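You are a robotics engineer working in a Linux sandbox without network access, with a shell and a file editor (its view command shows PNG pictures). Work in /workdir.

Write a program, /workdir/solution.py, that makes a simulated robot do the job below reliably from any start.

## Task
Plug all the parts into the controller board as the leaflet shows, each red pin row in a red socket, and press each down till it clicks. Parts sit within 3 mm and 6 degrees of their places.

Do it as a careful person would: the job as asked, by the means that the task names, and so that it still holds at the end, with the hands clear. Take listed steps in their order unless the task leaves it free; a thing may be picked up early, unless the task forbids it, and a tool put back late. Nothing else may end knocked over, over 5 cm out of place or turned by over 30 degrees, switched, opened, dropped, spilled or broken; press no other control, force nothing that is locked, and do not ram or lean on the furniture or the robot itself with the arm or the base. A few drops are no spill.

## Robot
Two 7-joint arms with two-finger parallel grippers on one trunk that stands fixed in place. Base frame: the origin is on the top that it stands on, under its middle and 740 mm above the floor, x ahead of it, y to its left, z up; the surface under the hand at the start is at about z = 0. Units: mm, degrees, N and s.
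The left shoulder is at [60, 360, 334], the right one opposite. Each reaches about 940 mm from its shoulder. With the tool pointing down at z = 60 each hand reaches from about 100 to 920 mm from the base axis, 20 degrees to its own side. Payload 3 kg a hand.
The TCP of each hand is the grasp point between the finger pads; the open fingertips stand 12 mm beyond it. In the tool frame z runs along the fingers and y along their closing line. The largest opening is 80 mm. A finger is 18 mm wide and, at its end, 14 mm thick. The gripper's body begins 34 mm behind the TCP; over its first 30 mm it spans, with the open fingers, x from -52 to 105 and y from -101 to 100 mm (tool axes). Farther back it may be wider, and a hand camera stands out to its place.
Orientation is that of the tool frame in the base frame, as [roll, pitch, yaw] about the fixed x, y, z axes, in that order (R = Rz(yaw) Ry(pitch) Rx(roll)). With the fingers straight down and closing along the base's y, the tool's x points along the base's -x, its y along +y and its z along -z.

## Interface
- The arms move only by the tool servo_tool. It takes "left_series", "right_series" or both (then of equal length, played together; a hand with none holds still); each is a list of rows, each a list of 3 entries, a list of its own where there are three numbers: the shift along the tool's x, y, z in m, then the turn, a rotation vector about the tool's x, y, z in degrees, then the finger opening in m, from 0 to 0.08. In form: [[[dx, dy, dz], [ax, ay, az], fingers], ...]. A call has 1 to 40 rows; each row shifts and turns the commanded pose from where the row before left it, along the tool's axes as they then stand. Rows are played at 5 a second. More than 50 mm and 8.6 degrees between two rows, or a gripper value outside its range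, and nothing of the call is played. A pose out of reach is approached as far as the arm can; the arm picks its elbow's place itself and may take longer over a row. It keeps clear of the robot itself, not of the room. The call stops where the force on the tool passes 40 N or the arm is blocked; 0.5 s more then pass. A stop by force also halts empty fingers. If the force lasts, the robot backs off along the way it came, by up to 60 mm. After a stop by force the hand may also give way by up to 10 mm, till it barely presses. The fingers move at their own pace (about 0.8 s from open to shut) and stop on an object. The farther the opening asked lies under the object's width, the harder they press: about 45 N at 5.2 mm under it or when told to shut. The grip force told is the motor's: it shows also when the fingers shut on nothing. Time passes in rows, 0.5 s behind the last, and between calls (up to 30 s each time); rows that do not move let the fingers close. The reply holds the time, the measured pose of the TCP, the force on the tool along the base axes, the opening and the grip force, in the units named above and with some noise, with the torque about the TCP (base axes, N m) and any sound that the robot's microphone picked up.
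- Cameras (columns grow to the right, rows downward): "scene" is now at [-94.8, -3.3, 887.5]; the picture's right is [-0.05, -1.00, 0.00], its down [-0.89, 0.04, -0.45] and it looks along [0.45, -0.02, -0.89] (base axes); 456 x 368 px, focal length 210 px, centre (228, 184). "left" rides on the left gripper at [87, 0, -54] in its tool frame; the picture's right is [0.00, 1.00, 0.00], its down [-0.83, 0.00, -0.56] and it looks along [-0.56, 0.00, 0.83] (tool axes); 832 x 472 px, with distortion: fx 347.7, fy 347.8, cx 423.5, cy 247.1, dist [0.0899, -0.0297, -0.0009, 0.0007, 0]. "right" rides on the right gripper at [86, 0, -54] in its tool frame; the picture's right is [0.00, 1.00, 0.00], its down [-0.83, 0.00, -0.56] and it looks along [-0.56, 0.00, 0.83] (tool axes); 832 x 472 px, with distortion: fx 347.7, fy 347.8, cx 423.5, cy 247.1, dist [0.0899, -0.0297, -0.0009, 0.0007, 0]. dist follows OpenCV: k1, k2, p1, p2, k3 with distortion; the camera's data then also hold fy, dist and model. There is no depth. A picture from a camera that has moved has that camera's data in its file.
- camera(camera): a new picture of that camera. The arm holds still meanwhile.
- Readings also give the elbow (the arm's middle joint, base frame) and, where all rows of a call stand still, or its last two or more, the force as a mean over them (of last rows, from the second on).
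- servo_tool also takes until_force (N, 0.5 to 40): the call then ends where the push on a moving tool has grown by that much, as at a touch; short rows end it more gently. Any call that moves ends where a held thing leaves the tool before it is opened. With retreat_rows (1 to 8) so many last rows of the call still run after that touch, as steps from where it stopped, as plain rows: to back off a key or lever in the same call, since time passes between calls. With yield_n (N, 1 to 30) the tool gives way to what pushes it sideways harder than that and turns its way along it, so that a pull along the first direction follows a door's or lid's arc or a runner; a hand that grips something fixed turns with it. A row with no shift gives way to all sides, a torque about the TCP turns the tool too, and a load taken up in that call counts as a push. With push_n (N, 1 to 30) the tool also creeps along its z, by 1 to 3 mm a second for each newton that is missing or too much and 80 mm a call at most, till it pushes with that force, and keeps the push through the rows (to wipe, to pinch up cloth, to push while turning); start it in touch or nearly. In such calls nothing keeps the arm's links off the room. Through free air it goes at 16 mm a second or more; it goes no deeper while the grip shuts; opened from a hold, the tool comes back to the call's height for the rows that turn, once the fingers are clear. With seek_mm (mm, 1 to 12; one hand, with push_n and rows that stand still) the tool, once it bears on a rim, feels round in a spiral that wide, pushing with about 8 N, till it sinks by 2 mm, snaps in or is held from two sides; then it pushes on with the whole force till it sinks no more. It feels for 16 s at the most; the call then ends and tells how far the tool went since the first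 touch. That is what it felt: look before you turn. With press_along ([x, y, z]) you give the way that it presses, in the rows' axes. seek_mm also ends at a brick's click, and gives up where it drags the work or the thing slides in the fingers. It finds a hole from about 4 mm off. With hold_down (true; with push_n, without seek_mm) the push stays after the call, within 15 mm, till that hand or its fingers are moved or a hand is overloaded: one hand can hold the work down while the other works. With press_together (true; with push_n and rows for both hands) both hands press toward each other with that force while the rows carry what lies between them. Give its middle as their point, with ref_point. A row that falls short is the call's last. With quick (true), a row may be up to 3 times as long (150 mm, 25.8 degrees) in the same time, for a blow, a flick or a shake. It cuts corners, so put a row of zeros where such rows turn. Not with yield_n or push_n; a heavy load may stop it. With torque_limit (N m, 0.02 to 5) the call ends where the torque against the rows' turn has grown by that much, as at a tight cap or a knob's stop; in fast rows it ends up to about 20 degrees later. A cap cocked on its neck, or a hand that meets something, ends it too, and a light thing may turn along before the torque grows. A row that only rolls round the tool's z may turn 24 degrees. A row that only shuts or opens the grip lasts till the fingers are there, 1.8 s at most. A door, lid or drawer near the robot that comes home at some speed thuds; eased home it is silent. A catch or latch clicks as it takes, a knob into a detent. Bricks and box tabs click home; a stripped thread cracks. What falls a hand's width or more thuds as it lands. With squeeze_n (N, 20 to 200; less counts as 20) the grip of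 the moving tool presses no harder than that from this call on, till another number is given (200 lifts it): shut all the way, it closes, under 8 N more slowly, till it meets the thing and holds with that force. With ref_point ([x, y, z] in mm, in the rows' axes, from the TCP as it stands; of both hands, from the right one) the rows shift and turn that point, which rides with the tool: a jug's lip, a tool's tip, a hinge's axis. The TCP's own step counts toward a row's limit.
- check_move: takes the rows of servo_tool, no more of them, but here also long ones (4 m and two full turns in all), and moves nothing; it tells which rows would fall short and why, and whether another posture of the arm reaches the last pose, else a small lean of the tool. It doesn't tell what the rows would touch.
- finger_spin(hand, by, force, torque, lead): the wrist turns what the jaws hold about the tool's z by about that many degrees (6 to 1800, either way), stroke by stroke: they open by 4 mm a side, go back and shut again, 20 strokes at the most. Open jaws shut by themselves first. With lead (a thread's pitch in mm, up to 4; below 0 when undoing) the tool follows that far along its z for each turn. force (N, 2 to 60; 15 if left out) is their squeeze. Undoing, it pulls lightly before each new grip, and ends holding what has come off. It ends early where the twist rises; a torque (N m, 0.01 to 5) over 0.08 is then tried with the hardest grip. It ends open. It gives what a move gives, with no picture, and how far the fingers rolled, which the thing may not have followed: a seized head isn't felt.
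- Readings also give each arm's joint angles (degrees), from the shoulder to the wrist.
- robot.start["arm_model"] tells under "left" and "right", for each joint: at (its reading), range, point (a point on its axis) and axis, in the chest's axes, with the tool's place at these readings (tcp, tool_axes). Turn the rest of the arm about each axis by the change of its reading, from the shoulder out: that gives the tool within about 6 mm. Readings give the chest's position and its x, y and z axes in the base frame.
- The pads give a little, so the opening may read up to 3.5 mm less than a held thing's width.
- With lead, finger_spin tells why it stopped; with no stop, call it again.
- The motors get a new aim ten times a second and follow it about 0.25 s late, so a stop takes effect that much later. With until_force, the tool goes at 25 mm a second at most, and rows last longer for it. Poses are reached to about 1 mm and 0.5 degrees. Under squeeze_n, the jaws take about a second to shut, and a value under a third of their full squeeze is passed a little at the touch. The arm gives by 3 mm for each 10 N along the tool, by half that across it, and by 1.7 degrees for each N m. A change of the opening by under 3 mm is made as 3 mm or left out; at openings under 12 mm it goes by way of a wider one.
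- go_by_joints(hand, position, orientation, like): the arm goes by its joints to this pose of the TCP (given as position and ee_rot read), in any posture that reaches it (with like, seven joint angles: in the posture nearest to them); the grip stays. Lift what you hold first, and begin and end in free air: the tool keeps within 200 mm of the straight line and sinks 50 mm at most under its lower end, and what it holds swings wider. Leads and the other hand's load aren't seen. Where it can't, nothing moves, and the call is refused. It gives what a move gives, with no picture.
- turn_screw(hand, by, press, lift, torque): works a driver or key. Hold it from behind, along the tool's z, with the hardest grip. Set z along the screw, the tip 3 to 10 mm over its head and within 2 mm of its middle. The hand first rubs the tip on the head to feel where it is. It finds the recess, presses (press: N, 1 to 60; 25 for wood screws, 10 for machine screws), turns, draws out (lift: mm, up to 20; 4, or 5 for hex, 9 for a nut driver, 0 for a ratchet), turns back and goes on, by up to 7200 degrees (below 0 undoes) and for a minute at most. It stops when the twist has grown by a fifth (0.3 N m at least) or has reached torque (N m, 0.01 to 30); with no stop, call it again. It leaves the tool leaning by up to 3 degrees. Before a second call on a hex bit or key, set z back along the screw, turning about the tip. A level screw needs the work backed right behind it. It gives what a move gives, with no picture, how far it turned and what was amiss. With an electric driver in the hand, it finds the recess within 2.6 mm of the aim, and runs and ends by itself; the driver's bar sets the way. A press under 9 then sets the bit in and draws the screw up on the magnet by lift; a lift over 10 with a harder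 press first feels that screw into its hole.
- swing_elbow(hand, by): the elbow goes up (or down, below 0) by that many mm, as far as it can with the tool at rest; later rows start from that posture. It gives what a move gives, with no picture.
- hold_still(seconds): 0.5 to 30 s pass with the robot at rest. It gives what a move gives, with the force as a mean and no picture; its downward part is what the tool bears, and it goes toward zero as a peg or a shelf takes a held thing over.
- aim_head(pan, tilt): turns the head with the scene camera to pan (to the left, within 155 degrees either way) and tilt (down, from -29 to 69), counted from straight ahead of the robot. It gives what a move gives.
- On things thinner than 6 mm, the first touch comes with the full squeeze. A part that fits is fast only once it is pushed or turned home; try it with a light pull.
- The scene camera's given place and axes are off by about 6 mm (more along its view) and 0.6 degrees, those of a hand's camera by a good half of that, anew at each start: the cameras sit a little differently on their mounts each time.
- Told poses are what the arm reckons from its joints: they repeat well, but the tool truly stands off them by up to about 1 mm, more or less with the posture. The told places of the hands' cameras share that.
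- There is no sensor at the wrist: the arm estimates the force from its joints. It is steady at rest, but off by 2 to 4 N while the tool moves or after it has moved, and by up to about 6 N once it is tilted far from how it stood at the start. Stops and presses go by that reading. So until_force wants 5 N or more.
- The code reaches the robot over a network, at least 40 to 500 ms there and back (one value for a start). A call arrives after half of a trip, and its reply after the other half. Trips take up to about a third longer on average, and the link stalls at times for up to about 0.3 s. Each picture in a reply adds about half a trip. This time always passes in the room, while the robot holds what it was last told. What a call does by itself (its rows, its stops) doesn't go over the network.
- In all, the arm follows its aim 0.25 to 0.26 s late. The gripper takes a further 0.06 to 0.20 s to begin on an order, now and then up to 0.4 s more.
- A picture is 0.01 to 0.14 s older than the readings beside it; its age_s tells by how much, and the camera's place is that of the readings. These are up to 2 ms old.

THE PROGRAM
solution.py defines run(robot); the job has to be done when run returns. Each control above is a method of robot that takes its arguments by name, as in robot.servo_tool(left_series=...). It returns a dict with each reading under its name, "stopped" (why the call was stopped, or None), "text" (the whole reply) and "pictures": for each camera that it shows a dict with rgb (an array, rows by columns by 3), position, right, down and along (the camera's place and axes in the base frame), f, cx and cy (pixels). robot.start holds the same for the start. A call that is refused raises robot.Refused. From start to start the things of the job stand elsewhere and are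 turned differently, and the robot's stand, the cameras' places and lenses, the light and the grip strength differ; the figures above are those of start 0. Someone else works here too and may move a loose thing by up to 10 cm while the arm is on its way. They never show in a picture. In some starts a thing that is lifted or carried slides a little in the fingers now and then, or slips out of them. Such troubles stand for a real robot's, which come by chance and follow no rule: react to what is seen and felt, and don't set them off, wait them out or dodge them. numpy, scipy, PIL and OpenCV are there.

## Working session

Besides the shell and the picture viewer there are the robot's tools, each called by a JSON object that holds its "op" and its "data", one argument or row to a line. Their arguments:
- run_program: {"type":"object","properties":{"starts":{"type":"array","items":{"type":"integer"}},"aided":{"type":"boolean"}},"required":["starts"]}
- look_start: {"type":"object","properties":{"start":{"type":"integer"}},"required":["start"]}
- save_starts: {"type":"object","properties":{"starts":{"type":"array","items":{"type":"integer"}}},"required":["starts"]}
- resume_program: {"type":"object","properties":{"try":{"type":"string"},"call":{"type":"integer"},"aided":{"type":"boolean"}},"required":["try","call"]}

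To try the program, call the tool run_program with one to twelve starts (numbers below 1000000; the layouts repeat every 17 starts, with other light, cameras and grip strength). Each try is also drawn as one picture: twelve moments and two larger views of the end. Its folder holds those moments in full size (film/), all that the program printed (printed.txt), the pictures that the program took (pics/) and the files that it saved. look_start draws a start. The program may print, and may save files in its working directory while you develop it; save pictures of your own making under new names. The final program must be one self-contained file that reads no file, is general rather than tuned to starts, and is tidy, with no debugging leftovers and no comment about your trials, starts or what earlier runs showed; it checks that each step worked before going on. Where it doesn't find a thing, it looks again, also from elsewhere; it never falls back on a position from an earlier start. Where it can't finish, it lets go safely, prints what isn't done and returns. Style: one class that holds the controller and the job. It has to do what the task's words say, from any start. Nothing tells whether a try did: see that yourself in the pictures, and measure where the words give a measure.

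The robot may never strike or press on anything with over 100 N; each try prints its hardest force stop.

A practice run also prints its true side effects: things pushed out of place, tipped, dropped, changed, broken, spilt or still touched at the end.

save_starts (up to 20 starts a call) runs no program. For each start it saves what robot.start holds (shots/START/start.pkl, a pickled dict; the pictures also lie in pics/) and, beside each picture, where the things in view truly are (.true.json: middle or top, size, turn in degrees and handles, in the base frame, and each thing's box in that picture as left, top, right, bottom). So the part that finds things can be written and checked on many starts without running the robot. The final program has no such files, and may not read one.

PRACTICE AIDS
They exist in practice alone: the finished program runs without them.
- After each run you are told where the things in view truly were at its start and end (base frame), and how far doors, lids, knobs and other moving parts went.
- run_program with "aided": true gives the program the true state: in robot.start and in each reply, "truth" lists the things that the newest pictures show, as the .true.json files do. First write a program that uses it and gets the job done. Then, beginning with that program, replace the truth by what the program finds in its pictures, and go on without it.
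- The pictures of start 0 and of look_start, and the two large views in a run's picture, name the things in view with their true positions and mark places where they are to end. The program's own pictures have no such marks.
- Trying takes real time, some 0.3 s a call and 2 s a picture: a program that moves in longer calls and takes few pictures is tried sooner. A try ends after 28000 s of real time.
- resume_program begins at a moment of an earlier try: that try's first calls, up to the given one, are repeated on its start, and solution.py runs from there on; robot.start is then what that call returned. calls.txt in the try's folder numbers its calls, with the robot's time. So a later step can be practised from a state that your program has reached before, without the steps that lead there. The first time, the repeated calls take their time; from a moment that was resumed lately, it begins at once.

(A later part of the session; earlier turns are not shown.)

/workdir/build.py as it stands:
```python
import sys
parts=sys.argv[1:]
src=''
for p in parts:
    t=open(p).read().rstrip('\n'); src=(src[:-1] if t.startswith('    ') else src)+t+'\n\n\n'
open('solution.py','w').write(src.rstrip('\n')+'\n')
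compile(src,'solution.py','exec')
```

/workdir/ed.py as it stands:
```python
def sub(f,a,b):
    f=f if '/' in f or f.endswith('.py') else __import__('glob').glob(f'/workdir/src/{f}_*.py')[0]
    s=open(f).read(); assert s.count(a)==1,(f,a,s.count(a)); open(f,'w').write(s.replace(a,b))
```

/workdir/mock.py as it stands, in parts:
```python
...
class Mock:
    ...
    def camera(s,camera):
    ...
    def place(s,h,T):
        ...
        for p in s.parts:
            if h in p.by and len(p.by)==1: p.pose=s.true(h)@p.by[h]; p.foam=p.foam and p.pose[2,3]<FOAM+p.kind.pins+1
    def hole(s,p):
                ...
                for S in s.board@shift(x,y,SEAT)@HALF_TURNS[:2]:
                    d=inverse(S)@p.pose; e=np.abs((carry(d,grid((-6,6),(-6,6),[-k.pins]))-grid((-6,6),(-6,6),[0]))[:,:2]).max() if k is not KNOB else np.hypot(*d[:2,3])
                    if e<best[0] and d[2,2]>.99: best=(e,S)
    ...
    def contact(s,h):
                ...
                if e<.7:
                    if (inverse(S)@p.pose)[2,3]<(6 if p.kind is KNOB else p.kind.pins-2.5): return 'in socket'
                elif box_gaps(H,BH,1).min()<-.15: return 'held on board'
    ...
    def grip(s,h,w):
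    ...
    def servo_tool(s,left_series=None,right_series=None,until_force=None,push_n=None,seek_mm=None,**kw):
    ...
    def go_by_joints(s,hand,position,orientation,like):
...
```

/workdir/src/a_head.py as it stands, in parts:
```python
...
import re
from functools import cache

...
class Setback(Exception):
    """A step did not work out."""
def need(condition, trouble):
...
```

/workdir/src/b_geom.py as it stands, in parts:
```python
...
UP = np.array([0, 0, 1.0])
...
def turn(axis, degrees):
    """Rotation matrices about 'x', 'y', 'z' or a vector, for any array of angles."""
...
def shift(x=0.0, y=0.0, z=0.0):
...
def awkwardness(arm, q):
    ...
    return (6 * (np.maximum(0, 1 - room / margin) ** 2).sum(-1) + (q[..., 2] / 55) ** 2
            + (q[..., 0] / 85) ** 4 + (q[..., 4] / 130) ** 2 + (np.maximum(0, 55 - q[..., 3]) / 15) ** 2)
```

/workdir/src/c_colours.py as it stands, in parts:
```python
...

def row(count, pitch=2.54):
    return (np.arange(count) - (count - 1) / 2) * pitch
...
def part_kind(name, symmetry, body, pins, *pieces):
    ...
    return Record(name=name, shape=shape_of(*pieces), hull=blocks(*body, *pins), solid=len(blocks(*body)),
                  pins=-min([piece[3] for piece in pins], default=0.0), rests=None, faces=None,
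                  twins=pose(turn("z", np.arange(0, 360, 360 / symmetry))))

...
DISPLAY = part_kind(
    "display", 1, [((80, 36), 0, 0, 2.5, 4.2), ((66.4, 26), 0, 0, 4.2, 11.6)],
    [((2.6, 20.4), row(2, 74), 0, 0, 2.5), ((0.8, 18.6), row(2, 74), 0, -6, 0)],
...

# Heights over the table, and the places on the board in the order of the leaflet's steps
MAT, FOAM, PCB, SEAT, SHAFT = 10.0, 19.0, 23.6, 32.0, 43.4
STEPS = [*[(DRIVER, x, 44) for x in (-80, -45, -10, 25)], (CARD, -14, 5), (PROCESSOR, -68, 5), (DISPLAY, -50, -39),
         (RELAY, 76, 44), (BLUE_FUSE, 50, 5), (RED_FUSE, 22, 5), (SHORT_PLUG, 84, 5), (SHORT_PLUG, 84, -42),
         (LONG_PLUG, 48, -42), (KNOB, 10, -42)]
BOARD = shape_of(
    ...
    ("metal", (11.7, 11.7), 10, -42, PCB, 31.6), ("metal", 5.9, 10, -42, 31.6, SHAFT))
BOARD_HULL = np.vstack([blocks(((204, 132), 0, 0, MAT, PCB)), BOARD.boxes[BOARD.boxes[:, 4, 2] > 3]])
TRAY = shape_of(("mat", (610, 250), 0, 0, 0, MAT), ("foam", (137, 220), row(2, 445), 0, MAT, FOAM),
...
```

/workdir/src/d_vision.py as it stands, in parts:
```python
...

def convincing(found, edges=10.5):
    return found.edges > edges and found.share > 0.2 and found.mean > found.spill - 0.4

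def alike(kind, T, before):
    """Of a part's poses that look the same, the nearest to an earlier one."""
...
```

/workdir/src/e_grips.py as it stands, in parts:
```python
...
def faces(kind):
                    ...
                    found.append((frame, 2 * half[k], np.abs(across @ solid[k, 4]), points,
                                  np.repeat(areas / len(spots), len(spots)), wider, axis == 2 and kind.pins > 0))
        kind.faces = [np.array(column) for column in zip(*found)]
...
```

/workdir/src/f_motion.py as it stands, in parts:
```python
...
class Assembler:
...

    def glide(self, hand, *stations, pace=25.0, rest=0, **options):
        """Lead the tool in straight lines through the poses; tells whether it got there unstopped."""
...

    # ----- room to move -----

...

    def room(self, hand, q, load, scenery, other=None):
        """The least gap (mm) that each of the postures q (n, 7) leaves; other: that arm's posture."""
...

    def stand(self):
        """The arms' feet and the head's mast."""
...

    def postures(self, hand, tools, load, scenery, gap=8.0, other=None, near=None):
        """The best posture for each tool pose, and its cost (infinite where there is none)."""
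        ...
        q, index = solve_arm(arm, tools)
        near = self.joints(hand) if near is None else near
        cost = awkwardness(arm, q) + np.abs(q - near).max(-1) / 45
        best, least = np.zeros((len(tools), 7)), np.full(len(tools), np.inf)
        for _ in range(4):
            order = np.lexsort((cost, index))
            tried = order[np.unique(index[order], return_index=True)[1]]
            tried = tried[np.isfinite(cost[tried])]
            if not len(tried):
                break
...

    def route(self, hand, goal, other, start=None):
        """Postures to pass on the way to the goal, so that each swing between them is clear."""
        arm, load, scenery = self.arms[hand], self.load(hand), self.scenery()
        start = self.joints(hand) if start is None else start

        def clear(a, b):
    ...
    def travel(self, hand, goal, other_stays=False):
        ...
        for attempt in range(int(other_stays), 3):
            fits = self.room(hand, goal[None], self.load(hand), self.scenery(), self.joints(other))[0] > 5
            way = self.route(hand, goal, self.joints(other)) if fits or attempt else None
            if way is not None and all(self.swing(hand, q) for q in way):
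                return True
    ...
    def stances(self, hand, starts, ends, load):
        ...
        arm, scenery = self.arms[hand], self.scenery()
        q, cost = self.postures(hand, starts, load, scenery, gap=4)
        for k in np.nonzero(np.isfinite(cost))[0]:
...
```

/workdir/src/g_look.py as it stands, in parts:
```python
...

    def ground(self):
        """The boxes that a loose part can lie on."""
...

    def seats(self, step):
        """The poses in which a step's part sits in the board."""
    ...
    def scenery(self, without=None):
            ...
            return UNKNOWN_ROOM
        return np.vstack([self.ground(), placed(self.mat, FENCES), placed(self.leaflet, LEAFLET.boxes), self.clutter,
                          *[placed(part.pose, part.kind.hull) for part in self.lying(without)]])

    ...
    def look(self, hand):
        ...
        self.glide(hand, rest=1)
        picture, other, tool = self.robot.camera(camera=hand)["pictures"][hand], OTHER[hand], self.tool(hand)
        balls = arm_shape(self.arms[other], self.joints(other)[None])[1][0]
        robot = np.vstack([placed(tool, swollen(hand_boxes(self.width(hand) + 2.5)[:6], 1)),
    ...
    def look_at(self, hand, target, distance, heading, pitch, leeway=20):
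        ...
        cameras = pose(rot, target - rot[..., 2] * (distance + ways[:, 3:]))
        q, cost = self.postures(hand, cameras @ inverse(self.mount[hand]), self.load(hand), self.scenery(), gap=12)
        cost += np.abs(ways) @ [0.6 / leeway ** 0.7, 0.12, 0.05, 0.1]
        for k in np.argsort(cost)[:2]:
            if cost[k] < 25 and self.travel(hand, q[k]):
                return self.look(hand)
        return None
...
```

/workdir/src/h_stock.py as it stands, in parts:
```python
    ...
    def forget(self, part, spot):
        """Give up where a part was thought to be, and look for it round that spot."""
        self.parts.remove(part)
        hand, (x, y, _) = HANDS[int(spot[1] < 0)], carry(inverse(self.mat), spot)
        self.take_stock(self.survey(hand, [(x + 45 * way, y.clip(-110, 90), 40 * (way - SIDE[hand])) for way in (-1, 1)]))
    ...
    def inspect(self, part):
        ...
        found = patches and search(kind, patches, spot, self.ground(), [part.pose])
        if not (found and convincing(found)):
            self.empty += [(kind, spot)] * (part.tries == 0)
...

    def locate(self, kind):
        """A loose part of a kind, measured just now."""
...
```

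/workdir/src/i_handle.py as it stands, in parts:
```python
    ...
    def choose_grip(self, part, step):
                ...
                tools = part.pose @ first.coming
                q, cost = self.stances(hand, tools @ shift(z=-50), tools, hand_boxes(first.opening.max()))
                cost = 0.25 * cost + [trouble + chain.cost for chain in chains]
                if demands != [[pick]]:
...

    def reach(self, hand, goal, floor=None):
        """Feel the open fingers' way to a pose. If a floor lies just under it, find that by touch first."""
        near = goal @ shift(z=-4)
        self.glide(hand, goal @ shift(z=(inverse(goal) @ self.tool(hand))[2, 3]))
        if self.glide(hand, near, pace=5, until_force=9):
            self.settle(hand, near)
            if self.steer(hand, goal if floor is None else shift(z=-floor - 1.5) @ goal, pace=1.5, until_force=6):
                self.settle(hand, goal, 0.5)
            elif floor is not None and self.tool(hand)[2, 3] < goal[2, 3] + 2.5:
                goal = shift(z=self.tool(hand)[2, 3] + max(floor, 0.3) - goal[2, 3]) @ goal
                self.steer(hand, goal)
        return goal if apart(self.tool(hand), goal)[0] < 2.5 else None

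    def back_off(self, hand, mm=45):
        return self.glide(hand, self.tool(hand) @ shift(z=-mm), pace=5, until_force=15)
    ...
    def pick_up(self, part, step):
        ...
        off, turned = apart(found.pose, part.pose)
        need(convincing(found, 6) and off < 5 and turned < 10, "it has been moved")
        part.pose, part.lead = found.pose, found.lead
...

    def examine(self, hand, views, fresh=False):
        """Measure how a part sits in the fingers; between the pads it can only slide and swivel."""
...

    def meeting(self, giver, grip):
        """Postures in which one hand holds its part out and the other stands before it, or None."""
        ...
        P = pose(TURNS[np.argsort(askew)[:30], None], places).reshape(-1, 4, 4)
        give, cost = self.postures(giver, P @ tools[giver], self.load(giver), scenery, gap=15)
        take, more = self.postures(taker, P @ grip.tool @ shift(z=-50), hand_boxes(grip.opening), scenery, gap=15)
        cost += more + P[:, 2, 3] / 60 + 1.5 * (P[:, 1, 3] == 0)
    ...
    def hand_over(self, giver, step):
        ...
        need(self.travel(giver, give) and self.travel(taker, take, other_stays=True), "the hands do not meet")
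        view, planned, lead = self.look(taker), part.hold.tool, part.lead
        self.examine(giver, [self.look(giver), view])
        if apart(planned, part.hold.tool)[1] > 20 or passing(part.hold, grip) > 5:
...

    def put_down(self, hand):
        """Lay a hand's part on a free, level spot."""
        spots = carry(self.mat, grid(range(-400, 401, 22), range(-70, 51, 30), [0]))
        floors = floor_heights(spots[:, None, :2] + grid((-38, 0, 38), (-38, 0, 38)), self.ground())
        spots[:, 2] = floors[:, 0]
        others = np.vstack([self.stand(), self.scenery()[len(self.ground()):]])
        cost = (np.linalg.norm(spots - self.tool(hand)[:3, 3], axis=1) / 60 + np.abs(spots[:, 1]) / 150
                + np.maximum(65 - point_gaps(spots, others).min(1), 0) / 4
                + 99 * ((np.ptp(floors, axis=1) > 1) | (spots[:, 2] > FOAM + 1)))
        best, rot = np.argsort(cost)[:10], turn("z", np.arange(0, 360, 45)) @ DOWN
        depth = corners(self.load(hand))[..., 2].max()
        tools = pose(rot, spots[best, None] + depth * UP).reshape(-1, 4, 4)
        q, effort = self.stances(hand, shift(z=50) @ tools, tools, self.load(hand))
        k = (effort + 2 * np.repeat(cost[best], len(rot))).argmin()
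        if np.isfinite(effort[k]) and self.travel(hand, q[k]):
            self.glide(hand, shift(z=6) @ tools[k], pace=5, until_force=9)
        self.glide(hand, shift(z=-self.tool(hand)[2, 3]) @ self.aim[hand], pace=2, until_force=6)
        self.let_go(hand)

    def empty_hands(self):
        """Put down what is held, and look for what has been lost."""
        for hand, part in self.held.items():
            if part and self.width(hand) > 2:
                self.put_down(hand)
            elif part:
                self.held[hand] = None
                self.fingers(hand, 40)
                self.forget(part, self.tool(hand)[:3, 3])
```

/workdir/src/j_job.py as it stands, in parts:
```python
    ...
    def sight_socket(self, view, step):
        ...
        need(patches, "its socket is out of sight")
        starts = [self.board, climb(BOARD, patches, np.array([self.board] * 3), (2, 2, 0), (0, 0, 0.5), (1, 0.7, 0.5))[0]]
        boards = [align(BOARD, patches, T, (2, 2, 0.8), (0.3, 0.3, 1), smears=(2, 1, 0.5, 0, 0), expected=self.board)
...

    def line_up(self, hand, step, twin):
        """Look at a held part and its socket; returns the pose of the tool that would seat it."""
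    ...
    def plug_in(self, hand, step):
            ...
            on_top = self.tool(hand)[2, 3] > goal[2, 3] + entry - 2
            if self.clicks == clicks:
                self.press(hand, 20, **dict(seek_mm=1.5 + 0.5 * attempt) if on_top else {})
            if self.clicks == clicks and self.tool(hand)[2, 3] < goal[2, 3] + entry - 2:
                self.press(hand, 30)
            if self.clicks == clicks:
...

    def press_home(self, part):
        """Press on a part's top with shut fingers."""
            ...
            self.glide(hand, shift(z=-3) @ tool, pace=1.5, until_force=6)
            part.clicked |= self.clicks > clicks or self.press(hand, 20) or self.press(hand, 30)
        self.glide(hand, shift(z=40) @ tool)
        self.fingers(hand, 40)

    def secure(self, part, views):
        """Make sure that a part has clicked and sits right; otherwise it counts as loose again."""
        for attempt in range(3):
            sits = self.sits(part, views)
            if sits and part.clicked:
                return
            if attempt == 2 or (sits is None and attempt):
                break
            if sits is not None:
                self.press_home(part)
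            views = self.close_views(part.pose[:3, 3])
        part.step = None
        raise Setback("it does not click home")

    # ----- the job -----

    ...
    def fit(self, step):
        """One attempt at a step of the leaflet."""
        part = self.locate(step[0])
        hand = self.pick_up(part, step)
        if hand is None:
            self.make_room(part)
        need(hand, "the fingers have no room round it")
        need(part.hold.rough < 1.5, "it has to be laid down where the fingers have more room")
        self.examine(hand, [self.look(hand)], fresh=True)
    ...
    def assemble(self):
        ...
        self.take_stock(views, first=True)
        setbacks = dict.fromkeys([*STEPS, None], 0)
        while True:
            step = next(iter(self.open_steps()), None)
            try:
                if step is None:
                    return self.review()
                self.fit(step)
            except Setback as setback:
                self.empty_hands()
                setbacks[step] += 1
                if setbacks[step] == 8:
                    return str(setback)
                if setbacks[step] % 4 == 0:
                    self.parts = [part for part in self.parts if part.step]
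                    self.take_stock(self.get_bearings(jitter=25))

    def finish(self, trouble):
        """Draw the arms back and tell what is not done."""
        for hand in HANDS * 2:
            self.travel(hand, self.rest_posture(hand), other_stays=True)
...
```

```bash
cd /workdir && cat > /tmp/p1.py <<'E'
from ed import sub
import re
def cutout(f,a,b,new):
    import glob
    f=glob.glob(f'/workdir/src/{f}_*.py')[0]; s=open(f).read(); i=s.index(a); j=s.index(b,i) if b else len(s); open(f,'w').write(s[:i]+new+s[j:])
# ---- motion
cutout('f','    def glide(self','    # ----- room to move','''    def force(self, hand):
        return np.array(self.reading[hand + "_force"], float)

    def listen(self, reply):
        self.clicks += bool(re.search(r"heard:.*(snap|click)", reply["text"]))
        return reply

    def moved(self, hand, reply, goal):
        """Take in the reply to a move; tells whether the tool got to the goal, give or take its load."""
        self.reading = self.listen(reply)
        slack = 5 + 0.4 * np.linalg.norm(self.force(hand))
        arrived = not reply["stopped"] and apart(self.tool(hand), goal)[0] < slack
        self.aim[hand] = goal if arrived else self.tool(hand)
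        need("left the tool" not in (reply["stopped"] or ""), "it slips out of the fingers")
        return arrived

    def glide(self, hand, *stations, pace=25.0, rest=0, **options):
        """Lead the tool in straight lines through the poses; tells whether it got there."""
        rows, here, fingers = [], self.aim[hand], float(np.clip(self.asked[hand], 0, 80)) / 1000
        for there in stations:
            way, spin = there[:3, 3] - here[:3, 3], untwist(inverse(here) @ there)[3:]
            count = int(max(np.linalg.norm(way) / pace, np.degrees(np.linalg.norm(spin)) / 7)) + 1
            for _ in range(count):
                step = here[:3, :3].T @ way / count
                here = here @ twist(np.r_[step, spin / count])
                rows.append(([(step / 1000).tolist(), np.degrees(spin / count).tolist(), fingers], here))
        rows += [([[0, 0, 0], [0, 0, 0], fingers], here)] * rest
        for first in range(0, len(rows), 40):
            series, poses = zip(*rows[first:first + 40])
            if not self.moved(hand, self.robot.servo_tool(**{hand + "_series": list(series)}, **options), poses[-1]):
                return False
        return True

    def fingers(self, hand, opening):
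        self.asked[hand] = opening
        self.glide(hand, rest=1)

    def swing(self, hand, q):
        """Move by the joints to a posture; where the robot declines, in shorter moves."""
        goal = arm_shape(self.arms[hand], q[None])[0][0]
        try:
            reply = self.robot.go_by_joints(
                hand=hand, position=goal[:3, 3].tolist(), like=q.tolist(),
                orientation=Rotation.from_matrix(goal[:3, :3]).as_euler("xyz", degrees=True).tolist())
        except self.robot.Refused:
            if np.abs(q - self.joints(hand)).max() < 20:
                return self.glide(hand, goal, pace=15)
            way = np.linspace(self.joints(hand), q, 4)[1:]
            return all(self.swing(hand, p) and np.abs(p - self.joints(hand))[3:].max() < 12 for p in way)
        return self.moved(hand, reply, goal)

''')
cutout('f','    def room(self','    def stand(self','''    def spacing(self, hand, q, load, other):
        """The gap (mm) that each of the postures q (n, 7) leaves to the other arm in its posture `other`."""
        tools, balls = arm_shape(self.arms[hand], q)
        other_tool, other_balls = arm_shape(self.arms[OTHER[hand]], other[None])
        boxes, other_boxes = placed(tools, load), placed(other_tool, self.load(OTHER[hand]))
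        spans = np.linalg.norm(balls[:, :, None] - other_balls[:, None], axis=-1) - ARM_RADII
        gaps = [spans, point_gaps(balls, other_boxes), point_gaps(other_balls, boxes)]
        links = np.min([(gap.min(-1) - ARM_RADII).min(-1) for gap in gaps], 0)
        return np.minimum(links - 12, box_gaps(boxes, other_boxes, 50).min(-1))

    def room(self, hand, q, load, scenery, other=None):
        """The least gap that each of the postures leaves; the other arm is at rest unless told otherwise."""
        tools, balls = arm_shape(self.arms[hand], q)
        boxes = placed(tools, load)
        own = [0, 1, 2, 3, 6, 7]
        gaps = [box_gaps(boxes, np.vstack([scenery, swollen(self.stand(), 5)])),
                (point_gaps(balls[:, 2:], scenery).min(-1) - ARM_RADII[2:]) / 2,
                point_gaps(balls[:, 8:], self.stand()).min(-1) - ARM_RADII[8:] - 8,
                point_gaps(balls[:, own], boxes).min(-1) - ARM_RADII[own]]
        other = self.rest_posture(OTHER[hand]) if other is None else other
        return np.min([gap.min(-1) for gap in gaps] + [self.spacing(hand, q, load, other)], 0)

''')
sub('f','''    def postures(self, hand, tools, load, scenery, gap=8.0, other=None, near=None):''','''    def postures(self, hand, tools, load, scenery, gap, other=None):''')
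sub('f','''        near = self.joints(hand) if near is None else near
        cost = awkwardness(arm, q) + np.abs(q - near).max(-1) / 45''','''        cost = awkwardness(arm, q) + np.abs(q - self.joints(hand)).max(-1) / 45''')
sub('f','''    def route(self, hand, goal, other, start=None):''','''    def route(self, hand, goal):''')
sub('f','''        start = self.joints(hand) if start is None else start
''','''        start, other = self.joints(hand), self.joints(OTHER[hand])
''')
sub('f','''            fits = self.room(hand, goal[None], self.load(hand), self.scenery(), self.joints(other))[0] > 5
            way = self.route(hand, goal, self.joints(other)) if fits or attempt else None
''','''            fits = attempt or self.spacing(hand, goal[None], self.load(hand), self.joints(other))[0] > 40
            way = self.route(hand, goal) if fits else None
''')
sub('b','''+ (np.maximum(0, 55 - q[..., 3]) / 15) ** 2)''','''+ (np.maximum(0, 55 - q[..., 3]) / 15) ** 2
            + np.maximum(0, 8 - q[..., 5]) / 5)''')
# ---- looking
cutout('g','    def ground(self','    def seats(self','''    def ground(self, without=None):
        """The boxes that a loose part can lie on."""
        return np.vstack([placed(self.mat, np.vstack([TABLE.boxes, TRAY.boxes])), placed(self.board, BOARD_HULL),
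                          *[placed(part.pose, part.kind.hull) for part in self.lying(without) if part.step]])

    def lying(self, without=None):
        """The parts that are in no hand."""
        return [part for part in self.parts if part.pose is not None and part is not without]

    def loose(self, without=None):
        return [part for part in self.lying(without) if part.step is None]

''')
sub('g','''        return np.vstack([self.ground(), placed(self.mat, FENCES), placed(self.leaflet, LEAFLET.boxes), self.clutter,
                          *[placed(part.pose, part.kind.hull) for part in self.lying(without)]])''','''        return np.vstack([self.ground(without), placed(self.mat, FENCES), placed(self.leaflet, LEAFLET.boxes),
                          self.clutter, *[placed(part.pose, part.kind.hull) for part in self.loose(without)]])''')
sub('g','''        picture, other, tool = self.robot.camera(camera=hand)["pictures"][hand], OTHER[hand], self.tool(hand)
''','''        picture = self.listen(self.robot.camera(camera=hand))["pictures"][hand]
        other, tool = OTHER[hand], self.tool(hand)
''')
sub('g','''        q, cost = self.postures(hand, cameras @ inverse(self.mount[hand]), self.load(hand), self.scenery(), gap=12)
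''','''        busy = self.held[OTHER[hand]] is not None
        q, cost = self.postures(hand, cameras @ inverse(self.mount[hand]), self.load(hand), self.scenery(), 12,
                                self.joints(OTHER[hand]) if busy else None)
''')
sub('g','''self.travel(hand, q[k]):
                return self.look(hand)''','''self.travel(hand, q[k], other_stays=busy):
                return self.look(hand)''')
sub('c','''BOARD_HULL =''','''SOCKETS = shaped(BOARD.boxes[2:], BOARD.colour[2:], BOARD.group[2:])
BOARD_HULL =''')
sub('c','((66.4, 26), 0, 0, 4.2, 11.6)','((65.2, 26), 0, 0, 4.2, 11.6)')
# ---- stock
cutout('d','def convincing','def alike','')
sub('h','''        self.parts.remove(part)
        hand,''','''        covered = [other for other in self.loose() if np.linalg.norm(other.pose[:2, 3] - spot[:2]) < 50]
        self.parts = [other for other in self.parts if other is not part and other not in covered]
        hand,''')
sub('h','''        if not (found and convincing(found)):''','''        if not (found and found.edges > 10.5 and found.share > 0.2 and found.mean > found.spill - 0.9):''')
sub('h','''        for _ in range(4):
            parts = sorted([part for part in self.loose() if part.kind is kind], key=lambda part: part.tries)
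            if not parts:
                self.take_stock(self.get_bearings(jitter=25))
''','''        for _ in range(4):
            parts = sorted([part for part in self.loose() if part.kind is kind], key=lambda part: part.tries)
            if not parts:
                self.start_afresh()
''')
sub('h','''    def locate(self, kind):''','''    def start_afresh(self):
        """Look the whole work place over again, from other places, for all parts that are not plugged in."""
        views = self.get_bearings(jitter=25)
        if views:
            self.parts = [part for part in self.parts if part.step]
            self.take_stock(views)

    def locate(self, kind):''')
# ---- handling
cutout('i','    def reach(self','    def back_off','''    def reach(self, hand, goal, floor=None):
        """Feel the open fingers' way to a pose. If a floor lies just under it, find that by touch first."""
        self.glide(hand, goal @ shift(z=(inverse(goal) @ self.tool(hand))[2, 3]))
        if self.glide(hand, goal @ shift(z=-4), pace=5, until_force=9):
            free = self.glide(hand, goal if floor is None else shift(z=-floor - 1.5) @ goal, pace=1.5, until_force=6)
            above = self.tool(hand)[2, 3] - goal[2, 3]
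            if floor is not None and above < 2.5:
                goal = goal if free else shift(z=above + max(floor, 0.3)) @ goal
                self.glide(hand, goal)
        return goal if apart(self.tool(hand), goal)[0] < 2.5 else None

''')
sub('i','''        need(convincing(found, 6) and off < 5 and turned < 10, "it has been moved")''','''        need(found.edges > 4 and found.share > 0.15 and off < 5 and turned < 10, "it has been moved")''')
cutout('i','    def examine(self','    def meeting(self','''    def side_view(self, hand):
        """The other camera's picture, if it can be had, of the far side of a hand's part."""
        part, tool = self.held[hand], self.tool(hand)
        heading = np.degrees(np.arctan2(tool[1, 0], tool[0, 0]))
        view = self.look_at(OTHER[hand], middle_of(part.kind, tool @ part.grip), 185, heading, 25, 100)
        return [view] if view else []

    def examine(self, hand, views, fresh=False):
        """Measure how a part sits in the fingers; between the pads it mostly slides and swivels."""
        need(self.width(hand) > 2, "it slips out of the fingers")
        part, tool = self.held[hand], self.tool(hand)
        doubt = ((1.2, 0.4, 1), (1.5, 4, 2)) if fresh else ((0.7, 0.4, 0.5), (1, 1.2, 1))
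        expected, doubt, slip = tool @ part.grip, (*doubt, tool[:3, :3]), ((3, 1, 3), (5, 12, 4), tool[:3, :3])
        found = self.measure(part, views, expected, doubt, slip)
        if found.share < 0.25 and len(views) == 1:
            found = self.measure(part, views + self.side_view(hand), expected, doubt, slip)
        if found.share < 0.25:
            middles = [middle_of(part.kind, expected), carry(tool, 10 * UP)]
            elsewhere = max(search_free(part.kind, found.patches, middles), key=lambda one: one.edges)
            found = elsewhere if elsewhere.edges > 1.3 * found.edges + 2 else found
        need(found.edges > 3 and found.share > 0.12, "it cannot be made out in the fingers")
        part.grip, part.lead = inverse(tool) @ found.pose, found.lead
        part.hold.tool = inverse(part.grip)

''')
sub('i','''hand_boxes(first.opening.max()))
                cost = 0.25''','''hand_boxes(first.opening.max()))
                cost = 0.25''')
sub('i','''P @ tools[giver], self.load(giver), scenery, gap=15)''','''P @ tools[giver], self.load(giver), scenery, 15)''')
sub('i','''hand_boxes(grip.opening), scenery, gap=15)''','''hand_boxes(grip.opening), scenery, 15)''')
sub('f','''starts, load, scenery, gap=4)''','''starts, load, scenery, 4)''')
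sub('i','''        view, planned, lead = self.look(taker), part.hold.tool, part.lead
''','''        view, planned = self.look(taker), part.hold.tool
''')
cutout('i','    def put_down(self',None,'''    def put_down(self, hand):
        """Lay a hand's part on a free, level spot within easy reach."""
        spots = carry(self.mat, grid(range(-420, 421, 20), range(-80, 81, 20), [0]))
        floors = floor_heights(spots[:, None, :2] + grid((-35, 0, 35), (-35, 0, 35)), self.ground())
        spots[:, 2] = floors.max(1)
        others = np.vstack([self.stand(), self.scenery()[len(self.ground()):]])
        cost = (np.linalg.norm(spots - self.tool(hand)[:3, 3], axis=1) / 80 + np.abs(spots[:, 1]) / 200
                + np.maximum(350 - spots[:, 0], 0) / 25 + np.maximum(55 - point_gaps(spots, others).min(1), 0) / 4
                + 99 * ((np.ptp(floors, axis=1) > 1) | (spots[:, 2] > FOAM + 1)))
        best, rot = np.argsort(cost)[:36:2], turn("z", np.arange(0, 360, 45)) @ DOWN
        depth = corners(self.load(hand))[..., 2].max()
        tools = pose(rot, spots[best, None] + depth * UP).reshape(-1, 4, 4)
        q, effort = self.stances(hand, shift(z=50) @ tools, tools, self.load(hand))
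        for k in np.argsort(effort + 2 * np.repeat(cost[best], len(rot)))[:min(8, np.isfinite(effort).sum())]:
            if self.travel(hand, q[k]):
                self.glide(hand, shift(z=6) @ tools[k], pace=5, until_force=9)
                break
        self.glide(hand, shift(z=-self.tool(hand)[2, 3]) @ self.aim[hand], pace=2, until_force=6)
        self.let_go(hand)

    def empty_hands(self):
        """Put down what is held, and look for what has been lost."""
        for hand, part in self.held.items():
            if part is None:
                continue
            self.glide(hand, rest=4)
            if self.width(hand) > 2:
                self.put_down(hand)
            else:
                self.held[hand] = None
                self.fingers(hand, 80)
                self.forget(part, self.tool(hand)[:3, 3])
''')
E
PYTHONPATH=. python3 /tmp/p1.py && grep -n "convincing\|steer\|settle" src/*.py
```

```text
src/j_job.py:44:                if not self.steer(hand, shift(z=height) @ goal, pace=5, until_force=9):
src/j_job.py:47:                self.settle(hand, shift(z=height) @ goal)
src/j_job.py:49:            self.steer(hand, shift(z=-1) @ goal, pace=1.5, until_force=6)
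src/j_job.py:75:        if not convincing(found, 6) or np.hypot(*off[:2]) > 2.2 or off[2] > 4.5 or turned > 14:
```

```bash
cd /workdir && grep -h "inspect.*False" runs/014_*/dbg.txt | cut -c1-120; cat > /tmp/p2.py <<'E'
exec(open('/tmp/p1.py').read().split('# ---- motion')[0])
sub('c','''# Heights over the table, and the places on the board in the order of the leaflet's steps
MAT, FOAM, PCB, SEAT, SHAFT = 10.0, 19.0, 23.6, 32.0, 43.4
''','''# The places on the board, in the order of the leaflet's steps
''')
sub('c','''def row(count, pitch=2.54):''','''# Heights over the table
MAT, FOAM, PCB, SEAT, SHAFT = 10.0, 19.0, 23.6, 32.0, 43.4


def row(count, pitch=2.54):''')
sub('c','''                  pins=-min([piece[3] for piece in pins], default=0.0), rests=None, faces=None,
''','''                  pins=bool(pins), entry=-pins[-1][3] if pins else SHAFT - SEAT, rests=None, faces=None,
''')
sub('e','kind.pins > 0','kind.pins')
sub('i','''heading, 25, 100)
        return''','''heading, 25, 100)
        self.travel(OTHER[hand], self.rest_posture(OTHER[hand]), other_stays=True)
        return''')
cutout('j','        starts = [self.board, climb','    def line_up','''        boards = [align(SOCKETS, patches, self.board, (2, 2, 0.8), (0.3, 0.3, 1), smears=(2, 1, 0.5, 0, 0))]
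        if edge_match(SOCKETS, patches, boards[0])[1] < 0.45:
            moved = climb(BOARD, patches, np.array([self.board] * 3), (4, 4, 1), (0.5, 0.5, 1), (2, 1, 0.7, 0.5))[0]
            boards += [align(SOCKETS, patches, T, 5, 2, smears=(3, 2, 2, 1, 1, 0.5, 0, 0)) for T in (self.board, moved)]
        shares = [edge_match(SOCKETS, patches, T)[1] - 0.05 * (T is not boards[0]) for T in boards]
        need(max(shares) > 0.22, "the board is not where it was")
        self.move_board(boards[np.argmax(shares)])

''')
cutout('j','    def line_up','    def press_home','''    def line_up(self, hand, step, twin, side_views=()):
        """Look at a held part and its socket; returns the pose of the tool that would seat it."""
        view = self.look(hand)
        self.examine(hand, [view, *side_views])
        self.sight_socket(view, step)
        return self.seats(step)[twin] @ self.held[hand].hold.tool

    def height_in(self, step, T):
        """How high a part at T stands over a step's seat; infinite unless its pins are over their holes."""
        seat = alike(step[0], self.seats(step)[0], T)
        (x, y, z), turned = (inverse(seat) @ T)[:3, 3], apart(seat, T)[1]
        return max(z, turned / 3) if np.hypot(x, y) < 2.2 and z < step[0].entry + 1.5 and turned < 13 else np.inf

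    def press(self, hand, force, goal):
        """Push straight down, step by step up to a force, and ease off as soon as something clicks."""
        clicks, pauses = self.clicks, 0
        while self.clicks == clicks and pauses < 2 and self.tool(hand)[2, 3] > goal[2, 3] - 5:
            missing = force - np.linalg.norm(self.force(hand))
            pauses += missing < 3
            if not self.glide(hand, shift(z=-np.clip(0.25 * missing, 0.1, 3)) @ self.aim[hand], rest=1):
                break
        self.glide(hand, self.tool(hand))

    def seek(self, hand, mm):
        """Feel round for the holes under a light push."""
        self.glide(hand, rest=8, push_n=16, seek_mm=mm, press_along=(-self.tool(hand)[2, :3]).tolist())
        self.aim[hand] = shift(z=-0.3 * self.force(hand)[2]) @ self.tool(hand)

    def push_in(self, hand, goal, seek_mm):
        """Set a held part on its socket and press it in; tells whether it has clicked."""
        clicks, entered = self.clicks, goal[2, 3] + self.held[hand].kind.entry - 2
        self.glide(hand, shift(z=-1) @ goal, pace=1.5, until_force=6)
        if self.clicks == clicks:
            self.press(hand, 15, goal)
        if self.clicks == clicks and self.tool(hand)[2, 3] > entered:
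            self.seek(hand, seek_mm)
        if self.clicks == clicks and self.tool(hand)[2, 3] < entered + 0.5:
            self.press(hand, 35, goal)
        return self.clicks > clicks

    def plug_in(self, hand, step):
        """Press a held part into its socket and let go; tells whether the grip allowed that."""
        part, entry = self.held[hand], step[0].entry
        for attempt in range(3):
            q, cost, strain = self.seat_stances(hand, step, some_of(part.hold, None), part)
            twin = cost.argmin()
            if strain[twin, 0] > 7.5 or np.isinf(cost[twin, 0]):
                return False
            need(self.travel(hand, q[twin, 0]), "the arm finds no way to its socket")
            goal = self.line_up(hand, step, twin, self.side_view(hand) if attempt else [])
            for height in (entry + 5, entry + 2):
                strain = self.seat_cost(part, self.seats(step)[twin, None])(some_of(part.hold, None))[0]
                if strain > 11 or apart(self.tool(hand), goal)[1] > 25:
                    self.glide(hand, shift(z=30) @ self.aim[hand])
                    return False
                if not self.glide(hand, shift(z=height) @ goal, pace=5, until_force=9):
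                    self.glide(hand, shift(z=30) @ self.aim[hand])
                    raise Setback("something is in the way over its socket")
                goal = self.line_up(hand, step, twin) if height > entry + 3 else goal
            clicked = self.push_in(hand, goal, 1.5 + 0.5 * attempt)
            if not clicked:
                self.line_up(hand, step, twin)
            if clicked or self.height_in(step, self.tool(hand) @ part.grip) < entry - 2:
                self.let_go(hand)
                part.step, part.clicked, part.pose = step, clicked, self.seats(step)[twin]
                self.secure(part, [self.look(hand)])
                return True
            self.pull_free(hand, entry + 4)
            self.glide(hand, shift(z=25) @ self.aim[hand])
        raise Setback("its pins do not find the holes")

    def stands(self, part, views):
        """How high over its seat the pictures show a part; infinite if it is not in there, the right way round."""
        seat = alike(part.kind, self.seats(part.step)[0], part.pose)
        part.lead = min(part.lead, 30)
        found = self.measure(part, views, seat, ((0.7, 0.7, 1.5), 1.5), (3, 8))
        return self.height_in(part.step, found.pose) if found.edges > 3 and found.share > 0.12 else np.inf

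''')
sub('j','''            part.clicked |= self.clicks > clicks or self.press(hand, 20) or self.press(hand, 30)
''','''            if self.clicks == clicks:
                self.press(hand, 35, tool)
            part.clicked |= self.clicks > clicks
''')
cutout('j','    def secure(self','    # ----- the job','''    def secure(self, part, views):
        """Make sure that a part is pressed home and sits right; otherwise it counts as loose again."""
        for attempt in range(4):
            height = self.stands(part, views)
            if height < 1.6 and (part.clicked or attempt > 1):
                return
            if attempt == 3 or (np.isinf(height) and attempt):
                break
            if np.isfinite(height) and (attempt or not part.clicked):
                self.press_home(part)
            views = self.close_views(part.pose[:3, 3])
        part.step, part.clicked = None, False
        raise Setback("it does not click home")

''')
sub('j','''        part = self.locate(step[0])
''','''        part = self.locate(step[0])
        for place in self.open_steps():
            if place[0] is part.kind and part.tries < 2 and np.isfinite(self.height_in(place, part.pose)):
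                part.step, part.tries, part.pose = place, 2, alike(part.kind, self.seats(place)[0], part.pose)
                return self.secure(part, self.close_views(part.pose[:3, 3]))
''')
cutout('j','        setbacks = dict.fromkeys','    def finish','''        setbacks = dict.fromkeys([*STEPS, None], 0)
        while True:
            step = next(iter(self.open_steps()), None)
            try:
                self.empty_hands()
                if setbacks[step] % 4 == 3:
                    self.start_afresh()
                if step is None:
                    return self.review()
                self.fit(step)
            except Setback as setback:
                setbacks[step] += 1
                if setbacks[step] == 12:
                    return str(setback)

''')
sub('j','''        """Draw the arms back and tell what is not done."""
''','''        """Let go of everything, draw the arms back and tell what is not done."""
        with suppress(Setback):
            self.empty_hands()
''')
sub('a','from functools','from contextlib import suppress\nfrom functools')
sub('mock.py','p.pose[2,3]<FOAM+p.kind.pins+1','p.pose[2,3]<FOAM+p.kind.entry*p.kind.pins+1')
sub('mock.py','[-k.pins]','[-k.entry]')
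sub('mock.py','(6 if p.kind is KNOB else p.kind.pins-2.5)','(1 if p.kind is KNOB else p.kind.entry-2.5)')
E
PYTHONPATH=. python3 /tmp/p2.py; grep -n "\.pins" src/*.py mock.py | cut -c1-150
```

```text
 418  679.8    inspect card reader <[558.1, -201.1, 134.8] z[0.24, -0.69, 0.68] y27> lead238 False (7)
 262  439.1    inspect stepper driver <[383.2, 339.6, 6.2] z[0.02, 0.0, 1.0] y-45> lead415 False (5)
 508  809.0    inspect card reader <[260.8, 293.6, -1.5] z[0.01, -0.02, 1.0] y-0> lead1852 False (7)
 600 1014.9    inspect processor <[302.3, 166.8, 18.4] z[-0.01, -0.01, 1.0] y-90> lead0 False (10)
 614 1046.0    inspect processor <[614.4, 136.4, 5.9] z[-0.0, 0.0, 1.0] y177> lead0 False (5)
 622 1058.6    inspect processor <[302.6, 167.0, 19.1] z[-0.0, 0.0, 1.0] y-90> lead0 False (5)
 630 1071.9    inspect processor <[302.3, 166.8, 19.2] z[-0.0, 0.0, 1.0] y-91> lead0 False (6)
 638 1086.0    inspect processor <[302.3, 166.9, 19.2] z[-0.0, 0.0, 1.0] y-91> lead0 False (5)
 651 1114.0    inspect processor <[610.9, 136.8, 10.1] z[0.01, 0.95, 0.31] y-1> lead0 False (5)
 659 1126.4    inspect processor <[302.5, 167.1, 19.1] z[-0.0, 0.0, 1.0] y-90> lead0 False (6)
 667 1140.6    inspect processor <[302.2, 166.9, 19.2] z[-0.0, 0.0, 1.0] y-90> lead0 False (5)
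 577  957.0    inspect processor <[479.9, 521.3, 165.7] z[-0.43, -0.77, 0.48] y-57> lead3146 False (6)
 709 1188.0    inspect display <[246.7, 362.9, 20.5] z[0.0, -0.03, 1.0] y-89> lead276 False (9)
 169  358.2    inspect stepper driver <[376.1, 370.2, 9.1] z[-0.49, -0.83, -0.26] y-120> lead256 False (4)
 669 1123.5    inspect processor <[552.6, 135.0, 121.4] z[-0.5, -0.4, 0.77] y-84> lead5726 False (5)
src/e_grips.py:23:                                  np.repeat(areas / len(spots), len(spots)), wider, axis == 2 and kind.pins))
mock.py:35:            if h in p.by and len(p.by)==1: p.pose=s.true(h)@p.by[h]; p.foam=p.foam and p.pose[2,3]<FOAM+p.kind.entry*p.kind.pins+1
```

```bash
cd /workdir && wc -l src/*.py dev.py e6.py mock.py smoke.py build.py
```

```text
    33 src/a_head.py
   251 src/b_geom.py
   198 src/c_colours.py
   411 src/d_vision.py
   149 src/e_grips.py
   229 src/f_motion.py
   177 src/g_look.py
   135 src/h_stock.py
   222 src/i_handle.py
   206 src/j_job.py
     3 src/z_run.py
    73 dev.py
    14 e6.py
   117 mock.py
    11 smoke.py
     7 build.py
  2236 total
```

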